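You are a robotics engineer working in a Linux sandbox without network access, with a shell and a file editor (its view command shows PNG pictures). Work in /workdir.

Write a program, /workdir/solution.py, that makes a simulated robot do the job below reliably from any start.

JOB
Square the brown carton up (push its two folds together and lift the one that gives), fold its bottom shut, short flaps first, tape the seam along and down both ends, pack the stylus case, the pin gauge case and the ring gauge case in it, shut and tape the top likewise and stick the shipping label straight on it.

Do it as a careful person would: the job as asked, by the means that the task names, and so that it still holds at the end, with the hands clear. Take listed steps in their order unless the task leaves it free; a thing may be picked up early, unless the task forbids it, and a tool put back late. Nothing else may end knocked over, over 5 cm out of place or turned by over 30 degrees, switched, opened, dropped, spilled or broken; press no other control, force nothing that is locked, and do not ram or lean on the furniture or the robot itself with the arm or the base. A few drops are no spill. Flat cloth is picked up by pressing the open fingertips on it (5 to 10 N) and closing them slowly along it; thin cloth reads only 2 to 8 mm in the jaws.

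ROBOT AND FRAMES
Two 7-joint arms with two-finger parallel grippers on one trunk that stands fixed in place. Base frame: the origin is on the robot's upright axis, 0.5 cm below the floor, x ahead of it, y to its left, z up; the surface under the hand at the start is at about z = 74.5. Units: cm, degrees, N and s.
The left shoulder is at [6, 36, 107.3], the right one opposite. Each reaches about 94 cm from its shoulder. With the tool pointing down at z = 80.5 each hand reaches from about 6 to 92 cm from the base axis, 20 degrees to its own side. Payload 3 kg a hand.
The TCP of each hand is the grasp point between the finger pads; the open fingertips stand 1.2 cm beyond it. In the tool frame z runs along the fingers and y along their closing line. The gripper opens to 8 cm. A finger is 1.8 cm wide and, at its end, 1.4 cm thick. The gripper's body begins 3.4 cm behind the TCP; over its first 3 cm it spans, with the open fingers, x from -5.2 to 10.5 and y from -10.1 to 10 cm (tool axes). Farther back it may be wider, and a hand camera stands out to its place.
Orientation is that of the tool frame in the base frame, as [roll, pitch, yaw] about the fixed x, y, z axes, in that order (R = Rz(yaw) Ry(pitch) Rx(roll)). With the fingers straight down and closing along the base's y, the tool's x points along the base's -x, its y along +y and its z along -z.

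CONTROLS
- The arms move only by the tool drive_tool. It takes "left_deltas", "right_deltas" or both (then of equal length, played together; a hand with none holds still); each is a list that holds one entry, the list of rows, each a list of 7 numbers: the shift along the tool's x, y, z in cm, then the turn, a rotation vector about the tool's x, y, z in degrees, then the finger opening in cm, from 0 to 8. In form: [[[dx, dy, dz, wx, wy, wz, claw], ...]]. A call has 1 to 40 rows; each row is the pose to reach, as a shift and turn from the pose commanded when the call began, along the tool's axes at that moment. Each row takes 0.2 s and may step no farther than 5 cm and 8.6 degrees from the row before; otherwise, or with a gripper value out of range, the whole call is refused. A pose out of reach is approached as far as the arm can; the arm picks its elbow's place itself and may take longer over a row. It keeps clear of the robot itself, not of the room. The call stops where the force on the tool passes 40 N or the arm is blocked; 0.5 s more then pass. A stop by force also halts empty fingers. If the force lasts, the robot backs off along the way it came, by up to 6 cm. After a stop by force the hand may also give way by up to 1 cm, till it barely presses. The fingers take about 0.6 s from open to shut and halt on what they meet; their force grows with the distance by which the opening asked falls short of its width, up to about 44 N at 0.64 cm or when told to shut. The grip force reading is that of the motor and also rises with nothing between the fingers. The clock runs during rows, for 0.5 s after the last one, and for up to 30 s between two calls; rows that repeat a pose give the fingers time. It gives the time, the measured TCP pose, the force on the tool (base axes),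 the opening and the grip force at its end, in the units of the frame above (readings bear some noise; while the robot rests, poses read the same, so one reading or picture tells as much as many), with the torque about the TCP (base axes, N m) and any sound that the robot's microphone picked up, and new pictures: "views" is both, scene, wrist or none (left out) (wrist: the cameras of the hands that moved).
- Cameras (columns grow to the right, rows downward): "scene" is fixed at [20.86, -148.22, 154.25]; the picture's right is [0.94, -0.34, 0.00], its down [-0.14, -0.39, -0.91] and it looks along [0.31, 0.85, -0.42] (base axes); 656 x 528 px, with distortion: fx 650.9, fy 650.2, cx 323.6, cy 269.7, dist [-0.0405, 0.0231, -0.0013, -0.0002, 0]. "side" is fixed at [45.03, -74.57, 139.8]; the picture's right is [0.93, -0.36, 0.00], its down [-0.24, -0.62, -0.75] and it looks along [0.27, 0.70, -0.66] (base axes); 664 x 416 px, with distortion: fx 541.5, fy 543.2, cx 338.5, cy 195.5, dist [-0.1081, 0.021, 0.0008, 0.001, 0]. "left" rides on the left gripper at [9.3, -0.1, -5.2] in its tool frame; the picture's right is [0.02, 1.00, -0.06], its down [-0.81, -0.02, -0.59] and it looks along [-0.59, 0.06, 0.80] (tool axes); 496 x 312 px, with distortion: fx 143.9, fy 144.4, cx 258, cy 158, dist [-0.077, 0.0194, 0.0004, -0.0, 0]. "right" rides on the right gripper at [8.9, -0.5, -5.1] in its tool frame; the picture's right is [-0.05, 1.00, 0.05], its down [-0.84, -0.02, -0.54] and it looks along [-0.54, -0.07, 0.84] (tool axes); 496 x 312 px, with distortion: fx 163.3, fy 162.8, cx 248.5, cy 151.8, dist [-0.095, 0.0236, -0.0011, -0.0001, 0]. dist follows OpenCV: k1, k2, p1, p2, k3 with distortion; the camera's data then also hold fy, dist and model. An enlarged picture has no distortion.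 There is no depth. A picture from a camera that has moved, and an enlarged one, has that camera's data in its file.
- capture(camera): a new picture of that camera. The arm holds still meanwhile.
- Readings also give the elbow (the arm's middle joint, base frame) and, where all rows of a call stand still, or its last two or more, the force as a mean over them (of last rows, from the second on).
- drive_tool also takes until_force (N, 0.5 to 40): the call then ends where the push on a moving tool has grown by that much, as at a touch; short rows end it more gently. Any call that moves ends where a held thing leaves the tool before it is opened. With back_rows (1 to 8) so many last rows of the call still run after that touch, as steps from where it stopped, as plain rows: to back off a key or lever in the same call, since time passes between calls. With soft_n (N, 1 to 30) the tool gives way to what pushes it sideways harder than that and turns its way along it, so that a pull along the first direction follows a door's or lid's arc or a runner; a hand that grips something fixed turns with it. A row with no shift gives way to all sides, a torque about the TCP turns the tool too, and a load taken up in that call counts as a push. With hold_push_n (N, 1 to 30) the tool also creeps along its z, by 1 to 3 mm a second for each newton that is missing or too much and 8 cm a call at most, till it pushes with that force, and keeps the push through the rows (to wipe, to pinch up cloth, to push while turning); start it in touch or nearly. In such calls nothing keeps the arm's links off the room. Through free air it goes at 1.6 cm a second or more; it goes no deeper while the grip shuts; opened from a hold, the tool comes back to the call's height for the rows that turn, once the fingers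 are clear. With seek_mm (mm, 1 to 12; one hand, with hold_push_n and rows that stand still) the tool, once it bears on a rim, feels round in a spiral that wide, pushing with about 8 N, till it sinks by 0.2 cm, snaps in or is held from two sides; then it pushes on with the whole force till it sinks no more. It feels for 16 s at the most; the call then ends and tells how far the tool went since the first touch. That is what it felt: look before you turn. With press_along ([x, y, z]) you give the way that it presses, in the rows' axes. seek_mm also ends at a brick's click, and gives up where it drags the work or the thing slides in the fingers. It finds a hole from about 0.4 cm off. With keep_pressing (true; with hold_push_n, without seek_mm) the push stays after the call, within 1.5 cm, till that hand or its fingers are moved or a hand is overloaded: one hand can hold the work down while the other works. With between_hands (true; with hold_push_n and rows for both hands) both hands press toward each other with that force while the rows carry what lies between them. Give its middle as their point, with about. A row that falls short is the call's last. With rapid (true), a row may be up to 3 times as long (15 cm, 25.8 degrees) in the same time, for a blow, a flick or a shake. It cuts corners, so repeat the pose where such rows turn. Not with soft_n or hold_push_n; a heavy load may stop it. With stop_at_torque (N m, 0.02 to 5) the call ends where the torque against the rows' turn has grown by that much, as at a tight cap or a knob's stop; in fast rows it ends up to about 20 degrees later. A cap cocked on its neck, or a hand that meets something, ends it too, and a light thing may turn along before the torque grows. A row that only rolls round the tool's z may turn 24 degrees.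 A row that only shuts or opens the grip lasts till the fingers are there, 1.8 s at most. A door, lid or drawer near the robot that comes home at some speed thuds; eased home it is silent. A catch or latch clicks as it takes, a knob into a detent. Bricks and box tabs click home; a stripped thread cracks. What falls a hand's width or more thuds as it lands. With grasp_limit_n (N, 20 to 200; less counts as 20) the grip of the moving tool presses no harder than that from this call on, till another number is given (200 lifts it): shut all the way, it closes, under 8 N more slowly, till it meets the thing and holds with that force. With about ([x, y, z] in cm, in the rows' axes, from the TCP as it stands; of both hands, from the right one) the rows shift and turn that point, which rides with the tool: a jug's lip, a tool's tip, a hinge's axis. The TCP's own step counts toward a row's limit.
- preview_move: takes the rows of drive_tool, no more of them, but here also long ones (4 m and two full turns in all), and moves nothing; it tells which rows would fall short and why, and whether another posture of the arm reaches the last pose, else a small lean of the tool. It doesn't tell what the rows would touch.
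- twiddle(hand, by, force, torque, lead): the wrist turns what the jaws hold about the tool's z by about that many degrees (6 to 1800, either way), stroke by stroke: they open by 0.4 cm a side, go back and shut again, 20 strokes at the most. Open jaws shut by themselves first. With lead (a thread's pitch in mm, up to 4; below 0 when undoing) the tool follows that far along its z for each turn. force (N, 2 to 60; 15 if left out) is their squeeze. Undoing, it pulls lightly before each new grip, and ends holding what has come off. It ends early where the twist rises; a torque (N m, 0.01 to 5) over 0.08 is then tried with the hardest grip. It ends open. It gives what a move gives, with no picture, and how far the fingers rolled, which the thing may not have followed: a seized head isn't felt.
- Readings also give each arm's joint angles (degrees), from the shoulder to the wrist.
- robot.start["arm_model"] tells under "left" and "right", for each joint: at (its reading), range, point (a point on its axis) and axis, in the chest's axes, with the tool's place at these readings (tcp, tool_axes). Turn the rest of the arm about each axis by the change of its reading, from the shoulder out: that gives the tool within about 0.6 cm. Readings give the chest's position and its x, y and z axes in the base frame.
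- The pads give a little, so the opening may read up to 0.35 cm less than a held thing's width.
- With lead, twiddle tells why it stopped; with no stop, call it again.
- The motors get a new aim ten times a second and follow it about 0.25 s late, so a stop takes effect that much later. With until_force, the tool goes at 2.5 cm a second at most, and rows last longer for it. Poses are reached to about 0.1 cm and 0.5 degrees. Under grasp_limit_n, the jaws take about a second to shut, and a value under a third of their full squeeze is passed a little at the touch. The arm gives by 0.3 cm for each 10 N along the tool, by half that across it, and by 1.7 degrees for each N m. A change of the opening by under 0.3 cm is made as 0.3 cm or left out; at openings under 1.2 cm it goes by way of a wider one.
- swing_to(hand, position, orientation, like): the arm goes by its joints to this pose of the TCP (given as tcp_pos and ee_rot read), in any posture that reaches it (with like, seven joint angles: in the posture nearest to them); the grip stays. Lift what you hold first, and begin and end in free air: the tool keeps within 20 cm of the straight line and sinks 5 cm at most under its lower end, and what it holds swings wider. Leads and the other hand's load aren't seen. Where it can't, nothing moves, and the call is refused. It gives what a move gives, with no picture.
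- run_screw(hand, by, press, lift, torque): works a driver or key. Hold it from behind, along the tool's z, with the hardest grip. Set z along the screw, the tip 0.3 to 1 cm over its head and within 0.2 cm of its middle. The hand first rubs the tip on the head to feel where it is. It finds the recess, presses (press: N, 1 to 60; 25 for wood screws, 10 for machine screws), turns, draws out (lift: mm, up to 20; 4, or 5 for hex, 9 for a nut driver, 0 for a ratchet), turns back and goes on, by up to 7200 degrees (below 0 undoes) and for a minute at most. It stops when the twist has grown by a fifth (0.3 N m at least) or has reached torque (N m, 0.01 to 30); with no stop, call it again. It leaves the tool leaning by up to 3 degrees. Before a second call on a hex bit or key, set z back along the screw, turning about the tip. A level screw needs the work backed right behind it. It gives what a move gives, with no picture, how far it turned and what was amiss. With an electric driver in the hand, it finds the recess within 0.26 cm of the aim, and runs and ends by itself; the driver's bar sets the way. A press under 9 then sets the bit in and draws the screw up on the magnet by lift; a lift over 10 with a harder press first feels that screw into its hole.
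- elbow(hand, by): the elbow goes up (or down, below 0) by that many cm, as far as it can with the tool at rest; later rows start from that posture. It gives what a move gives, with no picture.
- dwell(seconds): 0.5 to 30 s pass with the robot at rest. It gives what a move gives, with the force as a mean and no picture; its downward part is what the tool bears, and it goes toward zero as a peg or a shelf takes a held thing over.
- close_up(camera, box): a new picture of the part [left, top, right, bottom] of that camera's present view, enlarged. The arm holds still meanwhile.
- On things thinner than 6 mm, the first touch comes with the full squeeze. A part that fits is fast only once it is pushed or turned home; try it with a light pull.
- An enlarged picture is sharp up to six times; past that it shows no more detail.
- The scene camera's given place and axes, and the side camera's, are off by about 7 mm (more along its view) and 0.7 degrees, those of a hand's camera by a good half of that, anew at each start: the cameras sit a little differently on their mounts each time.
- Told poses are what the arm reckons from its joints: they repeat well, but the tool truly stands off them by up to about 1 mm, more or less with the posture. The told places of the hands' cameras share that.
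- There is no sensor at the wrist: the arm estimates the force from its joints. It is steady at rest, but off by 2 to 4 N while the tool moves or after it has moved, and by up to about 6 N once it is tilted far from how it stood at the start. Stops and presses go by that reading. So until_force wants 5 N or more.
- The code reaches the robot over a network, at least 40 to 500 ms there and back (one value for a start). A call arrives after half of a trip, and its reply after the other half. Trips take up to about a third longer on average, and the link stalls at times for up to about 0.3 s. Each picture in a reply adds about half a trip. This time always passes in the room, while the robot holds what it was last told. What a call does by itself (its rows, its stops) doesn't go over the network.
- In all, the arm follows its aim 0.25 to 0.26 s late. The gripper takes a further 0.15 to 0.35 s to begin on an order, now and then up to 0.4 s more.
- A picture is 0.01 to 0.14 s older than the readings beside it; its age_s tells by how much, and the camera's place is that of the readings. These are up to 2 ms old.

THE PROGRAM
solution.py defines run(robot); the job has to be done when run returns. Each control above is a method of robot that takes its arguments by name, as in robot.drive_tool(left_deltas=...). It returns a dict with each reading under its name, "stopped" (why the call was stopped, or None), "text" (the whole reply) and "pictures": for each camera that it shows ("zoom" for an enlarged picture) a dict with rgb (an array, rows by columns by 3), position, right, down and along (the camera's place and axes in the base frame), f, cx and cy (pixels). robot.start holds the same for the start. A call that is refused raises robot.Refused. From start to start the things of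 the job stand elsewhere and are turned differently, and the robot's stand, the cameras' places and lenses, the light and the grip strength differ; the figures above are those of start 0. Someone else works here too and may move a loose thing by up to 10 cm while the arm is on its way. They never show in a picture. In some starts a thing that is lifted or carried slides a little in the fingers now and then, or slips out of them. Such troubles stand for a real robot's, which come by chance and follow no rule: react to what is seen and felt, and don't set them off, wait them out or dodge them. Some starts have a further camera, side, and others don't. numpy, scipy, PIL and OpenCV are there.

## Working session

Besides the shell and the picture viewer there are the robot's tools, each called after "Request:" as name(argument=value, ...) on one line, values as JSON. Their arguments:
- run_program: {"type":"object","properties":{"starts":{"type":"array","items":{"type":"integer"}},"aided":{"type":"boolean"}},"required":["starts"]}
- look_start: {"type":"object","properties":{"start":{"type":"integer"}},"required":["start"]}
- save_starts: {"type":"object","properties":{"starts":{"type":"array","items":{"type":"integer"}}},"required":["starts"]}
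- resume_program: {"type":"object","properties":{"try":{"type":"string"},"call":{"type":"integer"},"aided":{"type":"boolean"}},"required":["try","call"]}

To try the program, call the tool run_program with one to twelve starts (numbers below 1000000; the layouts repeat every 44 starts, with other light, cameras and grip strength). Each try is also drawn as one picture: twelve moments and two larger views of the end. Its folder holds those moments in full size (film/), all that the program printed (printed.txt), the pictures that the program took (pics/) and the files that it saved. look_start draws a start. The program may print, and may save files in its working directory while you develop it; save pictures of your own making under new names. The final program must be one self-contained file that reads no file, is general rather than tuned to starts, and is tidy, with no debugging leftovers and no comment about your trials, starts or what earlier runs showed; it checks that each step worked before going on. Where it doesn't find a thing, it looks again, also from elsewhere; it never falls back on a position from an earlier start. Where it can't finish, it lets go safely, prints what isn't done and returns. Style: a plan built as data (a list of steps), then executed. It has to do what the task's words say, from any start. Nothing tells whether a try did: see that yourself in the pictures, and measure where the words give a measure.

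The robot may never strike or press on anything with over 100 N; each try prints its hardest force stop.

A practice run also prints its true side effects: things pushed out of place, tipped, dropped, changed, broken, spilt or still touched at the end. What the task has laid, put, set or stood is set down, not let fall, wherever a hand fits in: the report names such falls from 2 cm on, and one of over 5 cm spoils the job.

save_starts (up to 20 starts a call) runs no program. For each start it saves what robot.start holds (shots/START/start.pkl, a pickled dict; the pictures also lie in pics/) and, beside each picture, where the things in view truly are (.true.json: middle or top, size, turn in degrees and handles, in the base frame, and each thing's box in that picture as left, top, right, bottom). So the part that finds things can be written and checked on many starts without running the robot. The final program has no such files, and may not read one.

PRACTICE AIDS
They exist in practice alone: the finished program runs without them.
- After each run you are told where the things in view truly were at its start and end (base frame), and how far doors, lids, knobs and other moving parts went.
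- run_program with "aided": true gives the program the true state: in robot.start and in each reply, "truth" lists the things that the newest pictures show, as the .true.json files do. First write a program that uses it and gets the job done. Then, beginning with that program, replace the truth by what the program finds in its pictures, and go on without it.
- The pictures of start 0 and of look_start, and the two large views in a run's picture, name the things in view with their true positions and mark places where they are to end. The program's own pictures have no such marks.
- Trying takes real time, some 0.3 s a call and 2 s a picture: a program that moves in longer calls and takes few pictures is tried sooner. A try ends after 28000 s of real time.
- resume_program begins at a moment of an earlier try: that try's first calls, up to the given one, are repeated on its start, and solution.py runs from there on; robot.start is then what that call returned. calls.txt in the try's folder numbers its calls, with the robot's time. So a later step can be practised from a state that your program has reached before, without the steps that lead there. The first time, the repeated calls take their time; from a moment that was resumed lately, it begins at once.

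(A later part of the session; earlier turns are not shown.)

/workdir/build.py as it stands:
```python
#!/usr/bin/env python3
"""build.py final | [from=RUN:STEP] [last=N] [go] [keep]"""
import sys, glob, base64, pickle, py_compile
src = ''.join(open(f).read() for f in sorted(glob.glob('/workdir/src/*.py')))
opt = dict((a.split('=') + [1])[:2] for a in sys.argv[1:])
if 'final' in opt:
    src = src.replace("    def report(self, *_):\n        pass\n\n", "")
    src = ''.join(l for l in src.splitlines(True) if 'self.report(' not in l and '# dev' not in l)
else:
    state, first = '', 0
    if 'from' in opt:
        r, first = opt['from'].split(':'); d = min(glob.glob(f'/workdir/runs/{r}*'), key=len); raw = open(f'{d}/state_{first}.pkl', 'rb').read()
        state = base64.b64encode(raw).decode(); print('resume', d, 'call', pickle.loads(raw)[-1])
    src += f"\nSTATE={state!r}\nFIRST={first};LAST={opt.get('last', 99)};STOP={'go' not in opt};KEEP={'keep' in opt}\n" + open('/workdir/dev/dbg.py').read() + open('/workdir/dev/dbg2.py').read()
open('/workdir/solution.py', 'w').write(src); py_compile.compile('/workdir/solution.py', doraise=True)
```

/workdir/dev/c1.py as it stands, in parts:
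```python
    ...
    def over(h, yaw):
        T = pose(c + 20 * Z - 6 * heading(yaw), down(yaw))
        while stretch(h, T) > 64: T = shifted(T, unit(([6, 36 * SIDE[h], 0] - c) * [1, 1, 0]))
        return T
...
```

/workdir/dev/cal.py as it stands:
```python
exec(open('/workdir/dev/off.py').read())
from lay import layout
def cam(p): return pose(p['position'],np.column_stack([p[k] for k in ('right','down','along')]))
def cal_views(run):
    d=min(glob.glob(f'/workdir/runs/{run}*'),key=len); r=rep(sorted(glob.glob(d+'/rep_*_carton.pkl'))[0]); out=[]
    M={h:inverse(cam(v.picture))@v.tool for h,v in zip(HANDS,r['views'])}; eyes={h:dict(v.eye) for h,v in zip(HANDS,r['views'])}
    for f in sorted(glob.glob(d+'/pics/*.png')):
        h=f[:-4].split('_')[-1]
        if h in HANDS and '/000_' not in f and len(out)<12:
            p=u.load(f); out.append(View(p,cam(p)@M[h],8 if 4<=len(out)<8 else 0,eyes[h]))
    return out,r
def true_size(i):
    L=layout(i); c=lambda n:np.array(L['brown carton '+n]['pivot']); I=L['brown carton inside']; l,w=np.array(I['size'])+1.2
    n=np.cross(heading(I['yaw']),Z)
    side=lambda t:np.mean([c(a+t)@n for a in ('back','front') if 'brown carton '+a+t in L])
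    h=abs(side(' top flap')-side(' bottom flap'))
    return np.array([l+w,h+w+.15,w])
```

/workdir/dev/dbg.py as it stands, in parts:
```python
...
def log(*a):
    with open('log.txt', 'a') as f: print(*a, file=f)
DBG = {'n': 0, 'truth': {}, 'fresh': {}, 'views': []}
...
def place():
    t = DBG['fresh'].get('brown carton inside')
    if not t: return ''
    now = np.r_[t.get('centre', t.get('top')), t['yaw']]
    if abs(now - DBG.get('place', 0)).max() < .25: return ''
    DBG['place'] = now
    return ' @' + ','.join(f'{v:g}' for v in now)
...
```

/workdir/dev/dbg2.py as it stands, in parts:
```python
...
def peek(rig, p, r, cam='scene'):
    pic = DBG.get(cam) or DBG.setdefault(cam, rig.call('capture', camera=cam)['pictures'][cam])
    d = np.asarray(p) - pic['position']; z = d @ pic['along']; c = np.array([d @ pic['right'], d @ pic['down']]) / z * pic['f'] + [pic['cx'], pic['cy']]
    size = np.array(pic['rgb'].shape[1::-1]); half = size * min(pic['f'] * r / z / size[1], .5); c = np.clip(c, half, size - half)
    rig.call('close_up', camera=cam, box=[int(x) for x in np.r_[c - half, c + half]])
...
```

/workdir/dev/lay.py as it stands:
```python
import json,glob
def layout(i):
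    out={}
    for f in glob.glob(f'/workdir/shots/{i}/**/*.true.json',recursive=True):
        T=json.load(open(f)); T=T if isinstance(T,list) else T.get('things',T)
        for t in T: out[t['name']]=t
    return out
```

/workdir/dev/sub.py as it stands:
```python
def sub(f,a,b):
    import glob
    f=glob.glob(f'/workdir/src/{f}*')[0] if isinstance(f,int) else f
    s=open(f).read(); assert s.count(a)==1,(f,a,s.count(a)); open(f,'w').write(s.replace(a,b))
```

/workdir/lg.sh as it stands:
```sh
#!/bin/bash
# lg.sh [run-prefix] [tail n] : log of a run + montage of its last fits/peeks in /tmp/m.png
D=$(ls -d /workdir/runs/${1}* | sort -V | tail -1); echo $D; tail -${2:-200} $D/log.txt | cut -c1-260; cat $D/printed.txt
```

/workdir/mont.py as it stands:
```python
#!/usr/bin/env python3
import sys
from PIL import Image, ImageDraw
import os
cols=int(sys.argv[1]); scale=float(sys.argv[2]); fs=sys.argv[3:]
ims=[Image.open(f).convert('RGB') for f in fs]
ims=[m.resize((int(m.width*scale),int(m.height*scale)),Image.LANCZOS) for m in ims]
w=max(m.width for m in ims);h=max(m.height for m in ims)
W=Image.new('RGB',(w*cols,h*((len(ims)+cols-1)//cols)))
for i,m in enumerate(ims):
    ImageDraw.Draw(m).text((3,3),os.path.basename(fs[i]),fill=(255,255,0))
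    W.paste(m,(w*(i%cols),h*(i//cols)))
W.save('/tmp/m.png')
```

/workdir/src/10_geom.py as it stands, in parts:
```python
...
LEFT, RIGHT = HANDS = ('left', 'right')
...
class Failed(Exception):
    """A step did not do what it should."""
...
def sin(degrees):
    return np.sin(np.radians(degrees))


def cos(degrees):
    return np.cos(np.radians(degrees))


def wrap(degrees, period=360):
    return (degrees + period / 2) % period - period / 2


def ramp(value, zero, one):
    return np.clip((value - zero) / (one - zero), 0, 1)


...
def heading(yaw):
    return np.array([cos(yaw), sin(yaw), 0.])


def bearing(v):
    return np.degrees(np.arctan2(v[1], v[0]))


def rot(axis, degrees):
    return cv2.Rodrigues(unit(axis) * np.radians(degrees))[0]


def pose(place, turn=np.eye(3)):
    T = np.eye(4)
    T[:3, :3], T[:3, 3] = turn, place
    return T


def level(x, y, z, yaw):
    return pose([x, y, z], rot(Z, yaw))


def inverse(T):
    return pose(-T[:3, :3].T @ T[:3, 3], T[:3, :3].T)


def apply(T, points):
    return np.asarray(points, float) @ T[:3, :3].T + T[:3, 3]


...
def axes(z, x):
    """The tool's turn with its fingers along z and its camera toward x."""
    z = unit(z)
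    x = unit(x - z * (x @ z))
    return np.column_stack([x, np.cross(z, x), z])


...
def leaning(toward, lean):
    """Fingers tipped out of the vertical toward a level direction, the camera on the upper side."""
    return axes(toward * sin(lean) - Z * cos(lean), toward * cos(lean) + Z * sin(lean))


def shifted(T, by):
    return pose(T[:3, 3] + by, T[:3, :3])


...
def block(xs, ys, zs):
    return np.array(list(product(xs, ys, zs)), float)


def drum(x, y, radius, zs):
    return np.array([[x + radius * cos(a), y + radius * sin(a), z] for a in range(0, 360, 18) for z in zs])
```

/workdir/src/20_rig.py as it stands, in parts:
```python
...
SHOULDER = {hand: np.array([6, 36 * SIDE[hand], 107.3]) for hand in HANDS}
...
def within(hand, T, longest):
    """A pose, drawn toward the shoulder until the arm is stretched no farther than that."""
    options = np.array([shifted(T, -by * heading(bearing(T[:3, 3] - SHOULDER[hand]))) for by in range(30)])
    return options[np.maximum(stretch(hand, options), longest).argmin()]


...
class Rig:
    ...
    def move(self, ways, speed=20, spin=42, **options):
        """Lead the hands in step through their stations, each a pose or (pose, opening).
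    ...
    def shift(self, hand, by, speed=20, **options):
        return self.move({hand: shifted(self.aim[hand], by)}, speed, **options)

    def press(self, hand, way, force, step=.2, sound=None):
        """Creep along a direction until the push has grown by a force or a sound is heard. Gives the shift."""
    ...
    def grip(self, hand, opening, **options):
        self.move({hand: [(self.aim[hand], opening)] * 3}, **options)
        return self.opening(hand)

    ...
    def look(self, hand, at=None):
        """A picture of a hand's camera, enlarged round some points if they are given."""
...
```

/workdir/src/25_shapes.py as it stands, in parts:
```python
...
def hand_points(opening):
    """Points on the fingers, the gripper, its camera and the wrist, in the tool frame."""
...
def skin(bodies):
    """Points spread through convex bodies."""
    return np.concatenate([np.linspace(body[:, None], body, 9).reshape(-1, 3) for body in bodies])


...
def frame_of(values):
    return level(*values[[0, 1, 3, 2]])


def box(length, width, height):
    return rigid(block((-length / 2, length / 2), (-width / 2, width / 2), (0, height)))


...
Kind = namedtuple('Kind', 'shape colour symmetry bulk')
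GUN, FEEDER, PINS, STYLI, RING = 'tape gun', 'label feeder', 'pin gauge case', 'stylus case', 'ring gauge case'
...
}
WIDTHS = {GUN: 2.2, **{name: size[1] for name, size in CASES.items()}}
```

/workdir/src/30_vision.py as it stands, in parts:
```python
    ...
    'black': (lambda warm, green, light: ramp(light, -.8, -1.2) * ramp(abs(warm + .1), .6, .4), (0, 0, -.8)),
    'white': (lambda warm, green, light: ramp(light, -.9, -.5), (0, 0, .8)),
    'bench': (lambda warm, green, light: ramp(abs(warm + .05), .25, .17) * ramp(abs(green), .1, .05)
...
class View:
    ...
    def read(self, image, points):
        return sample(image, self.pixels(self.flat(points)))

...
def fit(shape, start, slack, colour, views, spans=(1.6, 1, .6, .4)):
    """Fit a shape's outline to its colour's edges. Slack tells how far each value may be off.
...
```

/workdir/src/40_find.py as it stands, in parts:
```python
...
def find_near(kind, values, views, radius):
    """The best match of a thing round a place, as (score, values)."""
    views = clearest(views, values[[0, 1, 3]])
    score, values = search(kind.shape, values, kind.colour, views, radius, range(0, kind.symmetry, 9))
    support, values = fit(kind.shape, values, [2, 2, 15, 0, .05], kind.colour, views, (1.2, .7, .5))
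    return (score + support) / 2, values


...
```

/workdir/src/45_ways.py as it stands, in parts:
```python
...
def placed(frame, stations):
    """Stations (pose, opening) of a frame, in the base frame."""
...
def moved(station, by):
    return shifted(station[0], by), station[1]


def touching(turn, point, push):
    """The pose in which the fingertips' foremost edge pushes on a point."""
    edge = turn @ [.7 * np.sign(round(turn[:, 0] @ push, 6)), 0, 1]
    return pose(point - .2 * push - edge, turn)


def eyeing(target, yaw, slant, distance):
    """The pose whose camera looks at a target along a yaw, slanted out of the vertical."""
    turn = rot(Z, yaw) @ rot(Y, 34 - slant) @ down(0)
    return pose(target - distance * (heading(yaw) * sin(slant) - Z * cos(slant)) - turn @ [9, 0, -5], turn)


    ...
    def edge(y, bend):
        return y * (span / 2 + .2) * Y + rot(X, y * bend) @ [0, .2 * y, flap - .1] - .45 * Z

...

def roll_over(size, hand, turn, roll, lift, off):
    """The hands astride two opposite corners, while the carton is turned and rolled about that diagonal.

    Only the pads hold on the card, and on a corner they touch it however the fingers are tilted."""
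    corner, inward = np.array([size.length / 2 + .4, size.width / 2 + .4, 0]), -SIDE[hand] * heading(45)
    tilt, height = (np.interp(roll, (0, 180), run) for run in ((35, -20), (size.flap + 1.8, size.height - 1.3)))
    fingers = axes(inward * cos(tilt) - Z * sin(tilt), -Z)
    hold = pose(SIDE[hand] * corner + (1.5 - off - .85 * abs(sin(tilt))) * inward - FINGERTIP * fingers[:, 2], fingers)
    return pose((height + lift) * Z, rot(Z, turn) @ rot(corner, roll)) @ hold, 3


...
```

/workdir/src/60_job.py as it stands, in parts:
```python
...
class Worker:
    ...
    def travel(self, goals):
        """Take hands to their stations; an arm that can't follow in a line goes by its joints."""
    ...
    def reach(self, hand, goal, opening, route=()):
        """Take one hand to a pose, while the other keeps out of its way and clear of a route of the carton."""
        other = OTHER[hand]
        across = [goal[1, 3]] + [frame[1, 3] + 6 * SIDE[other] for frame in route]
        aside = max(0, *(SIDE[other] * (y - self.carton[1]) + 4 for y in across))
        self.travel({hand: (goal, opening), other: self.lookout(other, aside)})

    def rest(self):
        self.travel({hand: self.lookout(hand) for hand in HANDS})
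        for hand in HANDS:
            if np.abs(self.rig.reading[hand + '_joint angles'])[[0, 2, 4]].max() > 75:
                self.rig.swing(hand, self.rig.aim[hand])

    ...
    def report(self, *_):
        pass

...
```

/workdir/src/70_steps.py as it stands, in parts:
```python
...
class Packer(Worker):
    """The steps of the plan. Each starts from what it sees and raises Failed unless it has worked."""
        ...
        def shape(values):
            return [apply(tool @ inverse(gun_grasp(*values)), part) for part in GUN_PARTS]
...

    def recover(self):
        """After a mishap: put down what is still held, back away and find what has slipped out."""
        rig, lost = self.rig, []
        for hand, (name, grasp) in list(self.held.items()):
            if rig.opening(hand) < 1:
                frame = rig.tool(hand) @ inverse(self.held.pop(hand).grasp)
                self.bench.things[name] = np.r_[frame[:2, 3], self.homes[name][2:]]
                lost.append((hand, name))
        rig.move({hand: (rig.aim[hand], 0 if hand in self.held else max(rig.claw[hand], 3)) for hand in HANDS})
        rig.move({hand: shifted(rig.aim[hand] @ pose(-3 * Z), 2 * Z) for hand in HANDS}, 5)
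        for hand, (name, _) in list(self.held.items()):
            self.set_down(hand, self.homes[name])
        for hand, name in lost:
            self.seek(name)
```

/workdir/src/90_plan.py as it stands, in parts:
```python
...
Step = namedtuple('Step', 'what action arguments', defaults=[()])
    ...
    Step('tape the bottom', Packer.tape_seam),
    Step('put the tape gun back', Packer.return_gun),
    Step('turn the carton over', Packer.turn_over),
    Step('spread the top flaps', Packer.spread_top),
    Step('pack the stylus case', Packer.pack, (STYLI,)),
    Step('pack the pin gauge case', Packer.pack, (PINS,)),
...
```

```bash
cd /workdir && ls runs/045_start0/pics runs/046_start0/pics | grep png | tr '\n' ' '; cut -c1-200 runs/046_start0/log.txt | tail -22; ./mont.py 4 .5 $(ls runs/045_start0/pics/*zoom.png | sed -n '1p;3p;4p;6p') $(ls runs/046_start0/pics/*zoom.png)
```

```text
000_left.png 000_right.png 000_scene.png 000_side.png 002_scene.png 006_zoom.png 008_zoom.png 010_zoom.png 013_zoom.png 015_zoom.png 017_zoom.png 019_scene.png 023_zoom.png 025_zoom.png 027_zoom.png 030_zoom.png 032_zoom.png 035_zoom.png 037_zoom.png #2 t=19.5 r:[ 40.03 -45.01 112.02] e=0.04,0.2 F=[ 0.7  0.5 -0.7] g=7.99 
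#3 t=24.4 l:[ 62.95 -18.04  93.72] e=0.10,0.3 F=[ 3.5 -1.4 -2.7] g=0.03 
{'name': 'shipping label', 'centre': [66.7, -19.4, 89.8], 'size': [7.6, 11.4, 0.0], 'yaw': -110.0, 'tilt': 47, 'foot_top_z': [85.8, 93.8]}
#5 t=27.5 l:[ 65.78 -19.05  85.21] e=0.10,0.2 F=[-0.1 -1.  -2.6] g=0.03 
{'name': 'shipping label', 'centre': [69.5, -20.4, 81.3], 'size': [7.6, 11.4, 0.0], 'yaw': -110.0, 'tilt': 47, 'foot_top_z': [77.3, 85.3]}
#7 t=29.3 l:[ 64.41 -18.51  82.23] e=0.07,0.3 F=[ 2.5 -1.2 -2.4] g=0.03 
{'name': 'shipping label', 'centre': [68.6, -20.0, 79.0], 'size': [7.6, 11.4, 0.0], 'yaw': -110.0, 'tilt': 35, 'foot_top_z': [75.7, 82.3]}
#9 t=31.5 l:[ 63.98 -18.33  78.98] e=0.72,0.6 F=[ 4.3 -2.6  9.5] g=0.03 
{'name': 'shipping label', 'centre': [68.2, -19.9, 77.3], 'size': [7.6, 11.4, 0.0], 'yaw': -110.0, 'tilt': 2, 'foot_top_z': [75.6, 79.1]}
#11 t=33.8 l:[ 63.99 -18.28  78.93] e=0.67,0.8 F=[ 1.2 -0.8 -1.4] g=1.53 
{'name': 'shipping label', 'centre': [67.9, -19.8, 77.2], 'size': [7.6, 11.4, 0.0], 'yaw': -110.0, 'tilt': 1, 'foot_top_z': [75.6, 78.8]}
#13 t=36.0 l:[ 61.1  -17.29  79.74] e=0.07,0.2 F=[ 2.1 -0.9 -3.1] g=1.53 
{'name': 'shipping label', 'centre': [65.2, -18.7, 77.6], 'size': [7.6, 11.4, 0.0], 'yaw': -108.0, 'tilt': 27, 'foot_top_z': [75.6, 79.7]}
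#15 t=38.3 l:[ 58.29 -16.27  89.72] e=0.08,0.2 F=[ 1.6 -0.6 -1.4] g=1.53 
{'name': 'shipping label', 'centre': [58.5, -17.1, 84.0], 'size': [7.6, 11.4, 0.0], 'yaw': -126.0, 'tilt': 83, 'foot_top_z': [78.0, 89.9]}
```

View /tmp/m.png

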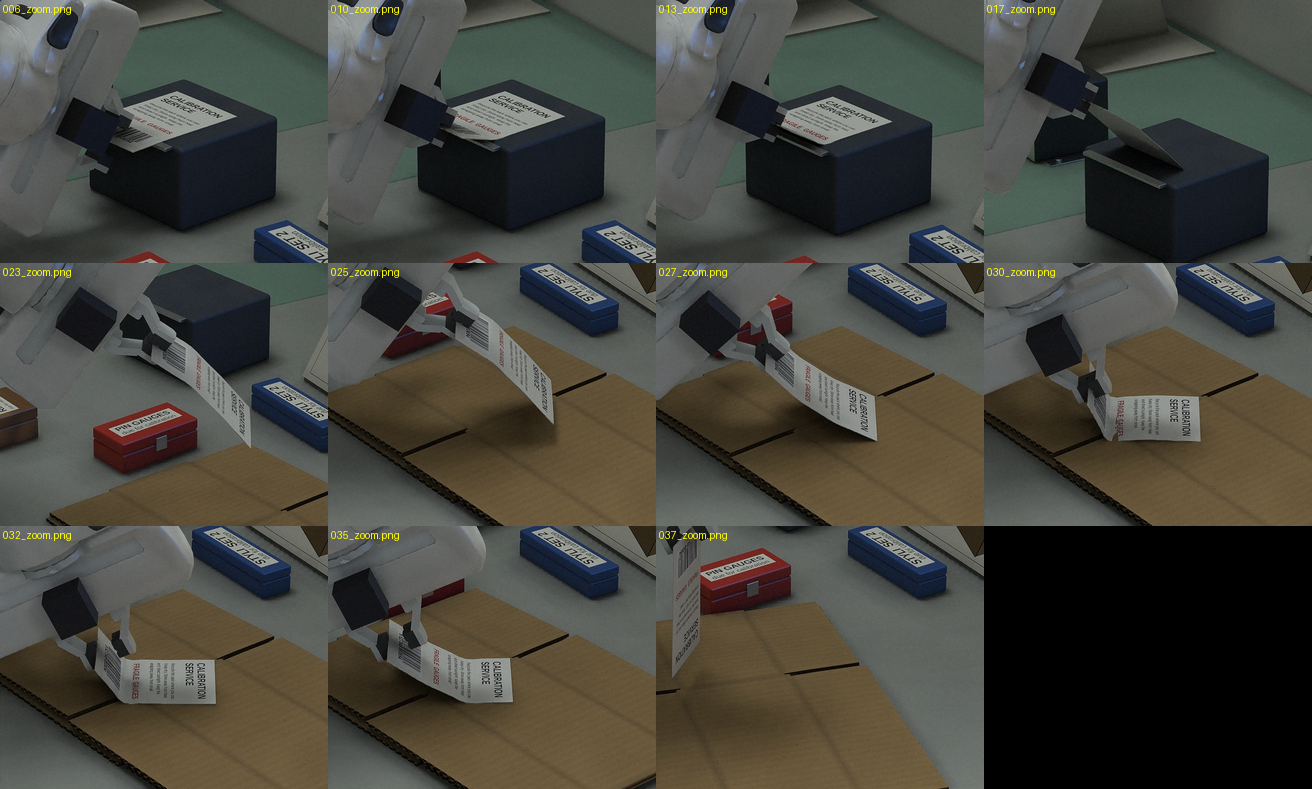

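```bash
cd /workdir && cat > /tmp/a.py <<'E'
exec(open('/workdir/dev/off.py').read())
from scipy.spatial import cKDTree
def dense(op):
    P=[block((-.9,.9),(s*op/2,s*(op/2+1.4)),(1.2,)).tolist()+block((-.9,.9),(s*op/2,s*(op/2+2.6)),(-3.5,)).tolist() for s in (1,-1)]
    P=[np.array(p) for p in P]+[block((-2.2,2.2),(a,a+5.1),(-3.5,-9)) for a in (-10.2,-5.1,0,5.1)]+[block((-5.2,0),(-2.3,2.3),(-5,-9.5)),block((2,10.5),(-1.2,1.2),(-4,-6.4))]
    return np.r_[skin(P),drum(0,0,4.6,range(-10,-20,-1)),drum(0,0,7,range(-18,-28,-1))]
def hold(t): return pose(np.array([-1.9-3.4*cos(t),0,3.4*sin(t)]),axes(X*cos(t)-Z*sin(t),Y))
for t in (45,):
  K=cKDTree(apply(hold(t),dense(1.5))); D=dense(0)[::3]
  for px in (1.9,3.8):
    print('t',t,'px',px)
    for roll in (0,-45,-90,45,90):
      row=[]
      for az in (75,90,110,130):
        for lean in (30,45,60):
            T=touching(leaning(heading(az),lean)@rot(Z,roll),np.array([px,-1,0]),-Z); Q=apply(T,D)
            low=Q[(abs(Q[:,0])<11)&(Q[:,1]>-6)&(D[:,2]<-3),2].min()
            row.append(min(K.query(Q)[0].min(),low+2))
      print(roll,np.array(row).round(1))
E
python3 /tmp/a.py
```

```text
t 45 px 1.9
0 [0.1 0.2 0.2 0.1 0.1 0.4 0.5 0.1 0.4 0.2 0.2 0.3]
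-45 [ 0.2  0.1 -1.   0.1  0.2  0.2  0.   0.1  1.   0.1  1.2  1. ]
-90 [ 0.1  0.2  0.2  0.1  0.2  0.3  0.2  0.2  0.4  0.1  0.1 -2.7]
45 [ 0.1  0.2  0.3  0.1  0.2  0.1  0.1  0.2 -0.5  0.2  0.2 -1.9]
90 [ 0.2  0.4  0.2  0.2  0.2  0.3  0.2  0.2  0.4  0.1  0.1 -3.3]
t 45 px 3.8
0 [0.1 0.1 0.2 0.2 0.1 1.  0.9 0.9 1.8 0.2 0.1 1.3]
-45 [ 0.2  0.2 -1.   0.1  0.1  0.1  0.2  0.2  1.2  0.2  1.2  1. ]
-90 [ 0.1  0.1  0.3  0.4  0.6  1.2  0.2  0.6  1.2  0.2  0.5 -2.7]
45 [0.1 0.1 0.2 0.1 0.2 0.1 0.1 0.1 0.2 0.1 0.3 0. ]
90 [ 0.4  1.   1.1  1.2  1.2  1.2  0.2  0.6  1.1  0.2  0.4 -3.3]
```

```bash
cd /workdir && sed -i 's/for t in (45,)/for t in (30,42)/; s/px,-1,0/px,-2.7,0/; s/(0,-45,-90,45,90)/(0,-25,25,180)/; s/(75,90,110,130)/(90,105,120)/; s/(30,45,60)/(45,60,70)/' /tmp/a.py && python3 /tmp/a.py; cat dev/kin.py | head -40
```

```text
t 30 px 1.9
0 [0.3 0.4 1.  1.4 2.8 2.3 1.6 3.  2.3]
-25 [0.1 0.2 1.8 0.1 1.  2.9 0.2 1.8 3.2]
25 [ 0.2  0.6  0.9  1.   2.1  0.6  2.1  0.5 -0.6]
180 [0.2 0.4 1.  1.4 2.8 2.3 3.6 3.2 2.3]
t 30 px 3.8
0 [1.7 1.9 2.4 2.7 3.2 2.3 3.4 3.2 2.3]
-25 [0.8 1.2 2.3 0.6 2.  3.8 1.  3.2 3.2]
25 [0.4 1.2 2.5 1.1 3.1 2.8 2.7 1.2 0.2]
180 [1.7 1.9 2.4 2.7 3.2 2.3 4.3 3.2 2.3]
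t 42 px 1.9
0 [0.4 0.3 1.  0.3 0.7 2.  0.2 0.5 2.3]
-25 [0.3 0.2 1.6 0.1 0.6 2.5 0.2 1.5 3.2]
25 [ 0.2  0.3  0.2  0.2  1.   0.6  1.   0.5 -0.6]
180 [0.5 0.3 1.  1.3 2.7 2.3 3.  3.2 2.3]
t 42 px 3.8
0 [0.6 1.6 2.2 1.8 2.5 2.3 0.9 2.3 2.3]
-25 [0.1 0.3 1.6 0.1 0.6 2.6 0.2 1.5 3.2]
25 [0.2 1.  1.7 0.9 2.5 2.8 2.7 1.2 0.2]
180 [0.6 1.6 2.2 2.3 3.2 2.3 4.3 3.2 2.3]
import numpy as np
from scipy.spatial.transform import Rotation as Rot
LO=np.array([-164,-99,-164,6,-164,-33,-209.]); HI=np.array([164,99,164,174,164,179,119.])
SH={'left':np.array([6,36,107.3]),'right':np.array([6,-36,107.3])}
SG={'right':np.ones(7),'left':np.array([-1,1,-1,1,-1,1,-1.])}
HOME=np.array([0,0,0,120,0,60,0.])
OFF=np.array([[0,0,0],[0,0,0],[0,0,31.6],[8.25,0,0],[-8.25,0,38.4],[0,0,0],[-8.8,0,0]],float)
def chain(h,q):
    p=SH[h].copy();R=np.eye(3);P=[];A=[];Rs=[]
    sg=SG[h]
    for i,a in enumerate(np.radians(q)*sg):
        p=p+R@OFF[i];c,s=np.cos(a),np.sin(a)
        R=R@(np.array([[c,0,s],[0,1,0],[-s,0,c]]) if i%2 else np.array([[c,-s,0],[s,c,0],[0,0,1]]))
        P.append(p);A.append(sg[i]*R[:,1 if i%2 else 2]);Rs.append(R)
    T=np.eye(4);T[:3,:3]=R;T[:3,3]=p+20.7*R[:,2]
    return T,np.array(P),np.array(A),Rs
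def ik(h,T,q,it=30,pull=0.,home=HOME):
    q=np.array(q,float)
    for k in range(it):
        F,P,A,_=chain(h,q)
        e=np.r_[(T[:3,3]-F[:3,3])/30,Rot.from_matrix(T[:3,:3]@F[:3,:3].T).as_rotvec()]
        J=np.vstack([np.cross(A,F[:3,3]-P).T/30,A.T])
        Ji=J.T@np.linalg.inv(J@J.T+1e-3*np.eye(6))
        d=np.degrees(Ji@e)
        if pull and k<it-6:
            gq=(home-q)*np.array([1,1,1,.3,.5,.3,.1])+2*np.maximum(0,LO+25-q)-2*np.maximum(0,q-HI+25)
            d+=pull*(np.eye(7)-Ji@J)@gq
        elif np.linalg.norm(e)<1e-3: break
        q=np.clip(q+d*min(1,20/(np.abs(d).max()+1e-9)),LO,HI)
    return q,np.linalg.norm(e)*30
def margin(q): return np.minimum(q-LO,HI-q).min()
def follow(h,Ts,q=HOME,pull=.1,show=True):
    from lib0 import blend,gap
    A=chain(h,q)[0]
    for B in Ts:
        d,a=gap(A,B);n=max(1,int(max(d/5,a/10)));worst=0;m=999
        for k in range(n):
            q,e=ik(h,blend(A,B,(k+1)/n),q,12,pull);worst=max(worst,e);m=min(m,margin(q))
        A=B;P=chain(h,q)[1]
        if show: print(h,'q',q.round(0),'err %.1f margin %.0f'%(worst,m),'elbow',P[3].round(0),'wrist',P[5].round(0))
```

```bash
cd /workdir && python3 - <<'E'
exec(open('dev/sub.py').read())
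sub(25,"WIDTHS = {","LABEL = Kind(box(11.4, 7.6, .02), 'white', 180, None)\nWIDTHS = {")
sub(30,"ramp(light, -.9, -.5), (0, 0, .8))","ramp(light, -.9, -.5) * ramp(warm, .4, .25), (-1, 0, .8))")
sub(45,"def roll_over(",'''def hold_label(tilt):
    """The left hand on the label's free end, which is bent up; in the label's frame."""
    return pose(-1.9 * X, axes(X * cos(tilt) - Z * sin(tilt), Y)) @ pose(-3.4 * Z)


def lay_label():
    """The left hand lets the hanging label down on its far edge and sinks round that edge."""
    laid = hold_label(38)
    arc = [5.7 * X + np.interp(slope, (12, 35), (10.55, 10.95)) * (Z * sin(slope) - X * cos(slope)) for slope in (49, 40, 30, 20)]
    return [(pose(place, laid[:3, :3]), 0) for place in (arc[0] + 3 * Z, *arc, laid[:3, 3])]


def pin_label(along):
    """The right hand just over the label's edge, leaning so far that it passes under the left one."""
    return touching(leaning(heading(105), 65), np.array([along, -2.7, .4]), -Z), 0


def roll_over(''')
sub(70,"    def recover(self):",'''    def find_label(self, values, radius):
        """See the label lie near a place."""
        middle = values[[0, 1, 3]]
        self.reach(LEFT, within(LEFT, eyeing(middle, bearing(middle - SHOULDER[LEFT]), 34, 25), 66), 8)
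        score, values = find_near(LABEL, values, [self.rig.look(LEFT)], radius)
        views = [self.rig.look(LEFT, np.concatenate(LABEL.shape(values)))]
        support, values = fit(LABEL.shape, np.r_[values[:4], 1], [1, 1, 10, 0, 0], LABEL.colour, views, (.8, .5, .3))
        self.report('shipping label', score, values, LABEL.shape, views)
        self.report('shipping label', support, values, LABEL.shape, [])
        if min(score, support) < .5:
            raise Failed('the label is not to be seen')
        values[2] = wrap(values[2], 180)
        return values

    def peel_label(self):
        """Pinch the end of the label that stands out from the feeder and draw it off."""
        rig, feeder = self.rig, self.bench.things[FEEDER]
        frame = frame_of(self.find_label(np.r_[feeder[:3], feeder[3] + 7.55, 1], 12))

        def way(*shifts):
            return [frame @ shifted(hold_label(35), [x, 0, z]) for x, z in shifts]
        self.reach(LEFT, *way((-4, 1)), 2.5)
        rig.move({LEFT: way((-3.5, -1.3), (-.4, -1.3), (0, 0))}, 3)
        rig.grip(LEFT, 0)
        peek(rig, frame[:3, 3], 12); rig.look(LEFT) # dev
        rig.move({LEFT: way((-.6, 1.5), (-2.5, 6), (-2.5, 11))}, 3)
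        peek(rig, frame[:3, 3], 15); rig.look(LEFT) # dev

    def stick_label(self):
        """Lay the label along the seam, hold it down while the fingers let go, and press it on all over."""
        rig, size = self.rig, self.size
        frame = self.frame(15) @ pose([min(9.1 - size.length / 2, 0), 4.8 - size.width / 2, self.rim])
        laying = placed(frame, lay_label())
        self.reach(LEFT, *laying[0])
        peek(rig, frame[:3, 3], 15); rig.look(RIGHT); log(DBG['fresh'].get('shipping label')) # dev
        rig.move({LEFT: laying}, 3)
        peek(rig, frame[:3, 3], 15); log(frame[:3, 3], DBG['fresh'].get('shipping label')) # dev
        self.travel({RIGHT: placed(frame, moved(pin_label(2.5), [2, -12, 3]))})
        rig.move({RIGHT: placed(frame, [moved(pin_label(2.5), 1.5 * Z), pin_label(2.5)])}, 6)
        rig.press(RIGHT, -Z, 10)
        peek(rig, frame[:3, 3], 15); rig.look(RIGHT); rig.look(LEFT) # dev
        rig.grip(LEFT, 1.5)
        rig.move({LEFT: [rig.aim[LEFT] @ pose(-1 * Z), shifted(rig.aim[LEFT], Z - 6 * frame[:3, 0])]}, 1.5)
        peek(rig, frame[:3, 3], 15); rig.look(LEFT); log(DBG['fresh'].get('shipping label')) # dev
        rig.shift(RIGHT, 3 * Z - 8 * frame[:3, 1], 6)
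        self.rest()
        self.find_label(np.r_[frame[:2, 3], self.carton[2], frame[2, 3], 1], 5)

    def recover(self):''')
sub(90,"""    Step('put the tape gun back', Packer.return_gun),
]""","""    Step('put the tape gun back', Packer.return_gun),
    Step('peel the label off the feeder', Packer.peel_label),
    Step('stick the label on', Packer.stick_label),
]""")
E
./build.py from=098_start1:18
```

```text
resume /workdir/runs/098_start1 call 328
```

Request:
resume_program(try="098_start1", call=328, aided=true)

```text
start 1: the program ran to its end; ended at 995 s after 35 calls; force stops 0; side effects: none; picture: runs/107_start1/film.png
truly, at the start (base frame, cm): stylus case middle [55.9, 24.4, 75.4], turned 127.0 degrees; brown carton inside top [61.3, 3.8, 80.9], turned -160.0 degrees; pin gauge case middle [79.9, 12.8, 75.6], turned 36.0 degrees; ring gauge case middle [67.4, 29.4, 75.7], turned -129.0 degrees; shipping label middle [76.0, 38.6, 81.5], turned -48.0 degrees; brown carton left top flap middle [68.2, -5.7, 74.8], turned to 0.0 degrees (shut 90.0, open 0.0); brown carton front top flap middle [65.3, -7.2, 74.2], turned to 0.0 degrees (shut 90.0, open 0.0); brown carton back top flap middle [53.1, -11.7, 75.0], turned to 0.0 degrees (shut 90.0, open 0.0); label feeder middle [77.9, 40.3, 77.8], turned -48.0 degrees; brown carton left wall middle [65.6, 1.3, 74.8], turned to 2.0 degrees (shut 90.0, open 0.0); brown carton right top flap middle [50.0, -12.4, 74.4], turned to -0.0 degrees (shut 90.0, open 0.0); brown carton back wall middle [50.4, -4.3, 75.0], turned to 178.0 degrees (shut 90.0, open 0.0); red tape gun middle [75.2, -26.1, 76.9], turned 39.0 degrees; brown carton right wall middle [47.4, -5.4, 74.4], turned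 to 2.0 degrees (shut 90.0, open 0.0); yellow lead plug middle [48.3, 62.8, 74.7], turned 134.0 degrees; brown carton left bottom flap middle [63.0, 8.3, 74.8], turned to 0.0 degrees (shut 90.0, open 0.0)
truly, at the end (base frame, cm): brown carton middle [55.3, -9.1, 78.7], turned -165.0 degrees; stylus case middle [59.6, -0.5, 76.1], turned -66.0 degrees; brown carton inside top [53.6, -2.7, 74.8], turned -165.0 degrees; pin gauge case middle [48.6, -4.9, 76.3], turned 102.0 degrees; ring gauge case middle [55.7, -4.7, 76.3], turned -74.0 degrees; shipping label middle [53.7, -4.8, 83.5], turned -75.0 degrees; brown carton back top flap middle [52.7, 0.6, 83.2], turned to 90.0 degrees (shut 90.0, open 0.0); brown carton right top flap middle [47.2, -4.3, 82.8], turned to 89.6 degrees (shut 90.0, open 0.0); brown carton front top flap middle [54.4, -5.9, 83.2], turned to 90.0 degrees (shut 90.0, open 0.0); brown carton left top flap middle [59.9, -1.0, 82.8], turned to 89.6 degrees (shut 90.0, open 0.0); brown carton back wall middle [51.8, 3.8, 78.7], turned to 90.1 degrees (shut 90.0, open 0.0); brown carton right wall middle [44.0, -5.2, 78.7], turned to 89.9 degrees (shut 90.0, open 0.0); brown carton left wall middle [63.1, -0.1, 78.7], turned to 89.9 degrees (shut 90.0, open 0.0); brown carton right bottom flap middle [47.2, -4.3, 74.6], turned to 89.6 degrees (shut 90.0, open 0.0); brown carton back bottom flap middle [52.7, 0.6, 74.2], turned to 90.0 degrees (shut 90.0, open 0.0); brown carton front bottom flap middle [54.4, -5.9, 74.2], turned to 90.0 degrees (shut 90.0, open 0.0)
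truly, parts that move: brown carton left top flap turns from 90 (shut) to 0 (open) degrees: 0 at the start, -136.8 to 109.2 on the way, 89.6 at the end; brown carton front top flap turns from 90 (shut) to 0 (open) degrees: 0 at the start, -133.3 to 90.4 on the way, 90 at the end; brown carton back top flap turns from 90 (shut) to 0 (open) degrees: 0 at the start, -136.8 to 90.3 on the way, 90 at the end; brown carton left wall turns from 90 (shut) to 0 (open) degrees: 2 at the start, 2 to 134.1 on the way, 89.9 at the end; brown carton right top flap turns from 90 (shut) to 0 (open) degrees: -0 at the start, -135 to 107.9 on the way, 89.6 at the end; brown carton back wall turns from 90 (shut) to 0 (open) degrees: 178 at the start, 45.9 to 178 on the way, 90.1 at the end; brown carton right wall turns from 90 (shut) to 0 (open) degrees: 2 at the start, 2 to 134.1 on the way, 89.9 at the end; brown carton left bottom flap turns from 90 (shut) to 0 (open) degrees: 0 at the start, 0 to 102.5 on the way, 89.6 at the end
```

```bash
cd /workdir; ./lg.sh 1 50; D=$(ls -d runs/1* | sort -V | tail -1); ./mont.py 4 .5 $(ls $D/pics/*zoom.png)
```

```text
/workdir/runs/107_start1
== 18 peel the label off the feeder (call 328)
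#329 t=934.9 l:[73.3 41 97.3] e=0.21 F=[1 1 1] g=8.0 ft=90 rt=90 @53.6,-2.7,74.8,-165 
   shipping label 0.74 75.96 38.64 42.61 81.64 1.00 | true [76.0, 38.6, 81.5] -48.0 
   shipping label 0.95 75.96 38.64 42.61 81.64 1.00 | true [76.0, 38.6, 81.5] -48.0 
#332 t=939.8 l:[69.4 33 84.6] e=0.23 F=[-4 4 1] g=2.5 bt=90 ft=90 lt=90 
#333 t=943.2 l:[72.3 35.6 83.7] e=0.24 F=[-6 1 0] g=2.5 bt=90 lt=90 
#334 t=945.0 l:[72.3 35.7 83.6] e=0.32 F=[-7 3 0] g=0.0 bt=90 lt=90 
#338 t=951.4 l:[70.5 33.9 94.6] e=0.22 F=[-4 2 0] g=0.0 bt=90 lt=90 rt=90 
== 19 stick the label on (call 340)
#341 t=956.0 l:[52.1 -4.8 94.7] e=0.15 F=[-3 4 -0] g=0.0 r:[ 38.2 -36.9 114.1] e=0.17 F=[ 0 -0 -0] g=0.0 bt=90 ft=90 lt=90 rt=90 
{'name': 'shipping label', 'centre': [55.7, -4.2, 90.9], 'size': [7.6, 11.4, 0.0], 'yaw': -75.0, 'tilt': 50, 'foot_top_z': [86.7, 95.0]}
#344 t=961.7 l:[49.2 -5.7 85.6] e=0.16 F=[-4 4 0] g=0.0 el=[ 12 13 130] bt=90 ft=90 lt=90 rt=90 
[53.61 -4.5  83.61] {'name': 'shipping label', 'centre': [54.1, -4.7, 84.6], 'size': [7.6, 11.4, 0.0], 'yaw': -75.0, 'tilt': 1, 'foot_top_z': [83.3, 85.8]}
#346 t=966.5 r:[ 62.3 -18.1 88.2] e=0.19 F=[-2 1 1] g=0.0 bt=90 ft=90 lt=90 rt=90 
#347 t=969.9 r:[57.1 -7.1 85 ] e=0.25 F=[-1 2 0] g=0.0 bt=90 ft=90 lt=90 rt=90 
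#348 t=970.9 r:[57.1 -7.1 84.9] e=0.25 F=[-3 -1 0] g=0.0 bt=90 ft=90 lt=90 rt=90 
#349 t=971.9 r:[57.1 -7.1 84.8] e=0.14 F=[-1 0 5] g=0.0 bt=90 ft=90 lt=90 rt=90 
#350 t=972.9 r:[57.2 -7.1 84.8] e=0.18 F=[-1 1 8] g=0.0 bt=90 ft=90 lt=90 rt=90 
#351 t=974.0 r:[57.2 -7.1 84.7] e=0.33 F=[ 0 1 12] g=0.0 bt=90 ft=90 lt=90 rt=90 
#355 t=977.1 l:[49.4 -5.6 85.8] e=0.27 F=[-1 3 4] g=1.5 el=[ 12 13 130] bt=90 ft=90 lt=90 rt=90 
#356 t=982.3 l:[43.4 -7.2 86.6] e=0.17 F=[-3 3 1] g=1.5 el=[ 9 15 132] bt=90 ft=90 lt=90 rt=90 
{'name': 'shipping label', 'centre': [53.7, -4.8, 83.4], 'size': [7.6, 11.4, 0.0], 'yaw': -75.0, 'tilt': 0, 'foot_top_z': [83.4, 83.5]}
#359 t=985.6 r:[ 59.2 -14.8 87.3] e=0.20 F=[-2 4 -0] g=0.0 bt=90 ft=90 lt=90 rt=90 
#360 t=990.2 l:[ 37.9 25.3 114.1] e=0.14 F=[-0 4 -1] g=0.0 r:[ 38.2 -30.6 114.1] e=0.17 F=[ 2 -1 0] g=0.0 bt=90 ft=90 rt=90 
#361 t=993.8 l:[49.9 -1.2 99.2] e=0.12 F=[-2 3 1] g=8.0 r:[ 38.2 -33.3 114.1] e=0.20 F=[-1 -0 0] g=0.0 bt=90 ft=90 lt=90 rt=90 
   shipping label 0.78 53.77 -4.68 15.68 83.61 1.00 | true [53.7, -4.8, 83.5] -75.0 
   shipping label 0.92 53.77 -4.68 15.68 83.61 1.00 | true [53.7, -4.8, 83.5] -75.0 
== end (call 363)
```

View /tmp/m.png

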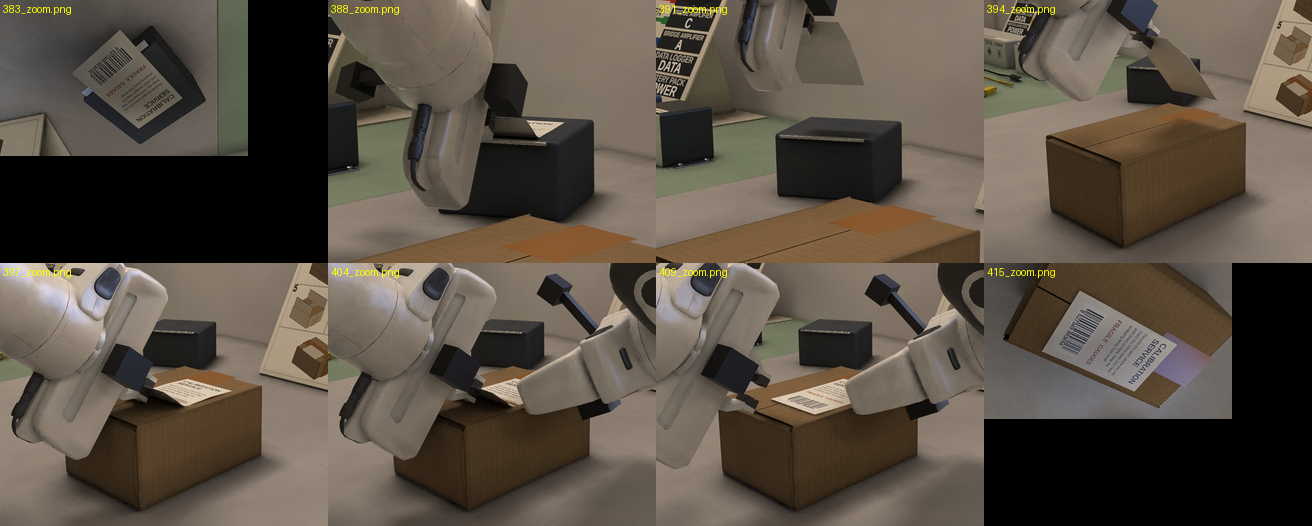

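```bash
cd /workdir; cat > /tmp/a.py <<'E'
exec(open('/workdir/dev/cal.py').read())
out=[]
for s in range(40):
    L=layout(s); lab=L['shipping label']; F=level(*lab['centre'],lab['yaw']+90); z=lab['centre'][2]-7.55; l,w=np.array(L['brown carton inside']['size'])+2
    P=np.concatenate([apply(F@shifted(hold_label(35),[x,0,h]),hand_points(2.5)) for x,h in ((-3.5,-1.3),(0,-1.3))])
    row=[]
    for x,y,yaw in ((62,2,18),(54,0,15),(58,-8,6),(52,-8,6),(52,-16,0)):
        Q=apply(inverse(level(x,y,z,yaw)),P); row.append(np.linalg.norm(np.maximum(abs(Q)-[l/2,w/2,11],0),axis=1).min())
    if min(row)<2.5: print(s,lab['centre'][:2],lab['yaw']+90,np.round(row,0))
E
python3 /tmp/a.py; D=runs/107_start1; ./mont.py 4 .65 $(ls $D/pics/*_left.png $D/pics/*_right.png | grep -v /000 | sort | sed -n '2,5p')
```

```text
0 [76.4, 17.5] 22.0 [ 0.  0.  7.  6. 14.]
2 [86.7, 12.5] -10.0 [ 1.  4. 10. 12. 20.]
3 [82.6, 29.8] 43.0 [ 1.  4. 10. 10. 17.]
6 [77.2, 11.9] -3.0 [ 0.  1.  7.  8. 17.]
7 [79.0, 15.7] 22.0 [ 0.  0.  4.  4. 12.]
8 [85.3, 17.1] -6.0 [ 2.  6. 13. 15. 23.]
10 [82.1, 12.3] -24.0 [ 1.  6. 12. 15. 22.]
11 [79.1, 20.4] 23.0 [ 0.  0.  8.  8. 16.]
12 [83.6, 8.4] -5.0 [ 0.  0.  4.  6. 14.]
17 [88.2, 16.2] 18.0 [ 0.  4.  5.  7. 14.]
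18 [72.4, 17.9] 11.0 [ 0.  0. 10.  9. 18.]
21 [76.2, 5.0] -12.0 [ 0.  0.  2.  2. 11.]
23 [82.3, 19.3] 31.0 [ 0.  1.  5.  6. 13.]
25 [77.3, 6.3] -27.0 [ 0.  1.  5.  8. 15.]
26 [77.6, 3.6] -4.0 [0. 0. 0. 1. 8.]
27 [82.3, 14.2] 4.0 [ 0.  1.  8.  8. 17.]
29 [87.7, 13.6] 1.0 [ 0.  4.  9. 10. 18.]
30 [75.2, 14.2] -3.0 [ 0.  0.  9.  9. 18.]
33 [90.4, 15.1] 17.0 [ 0.  5.  6.  8. 14.]
35 [81.5, 3.2] -18.0 [ 0.  0.  1.  4. 12.]
37 [81.4, 29.3] 41.0 [ 2.  4. 10. 10. 16.]
39 [80.2, -5.9] -7.0 [0. 0. 0. 0. 1.]
```

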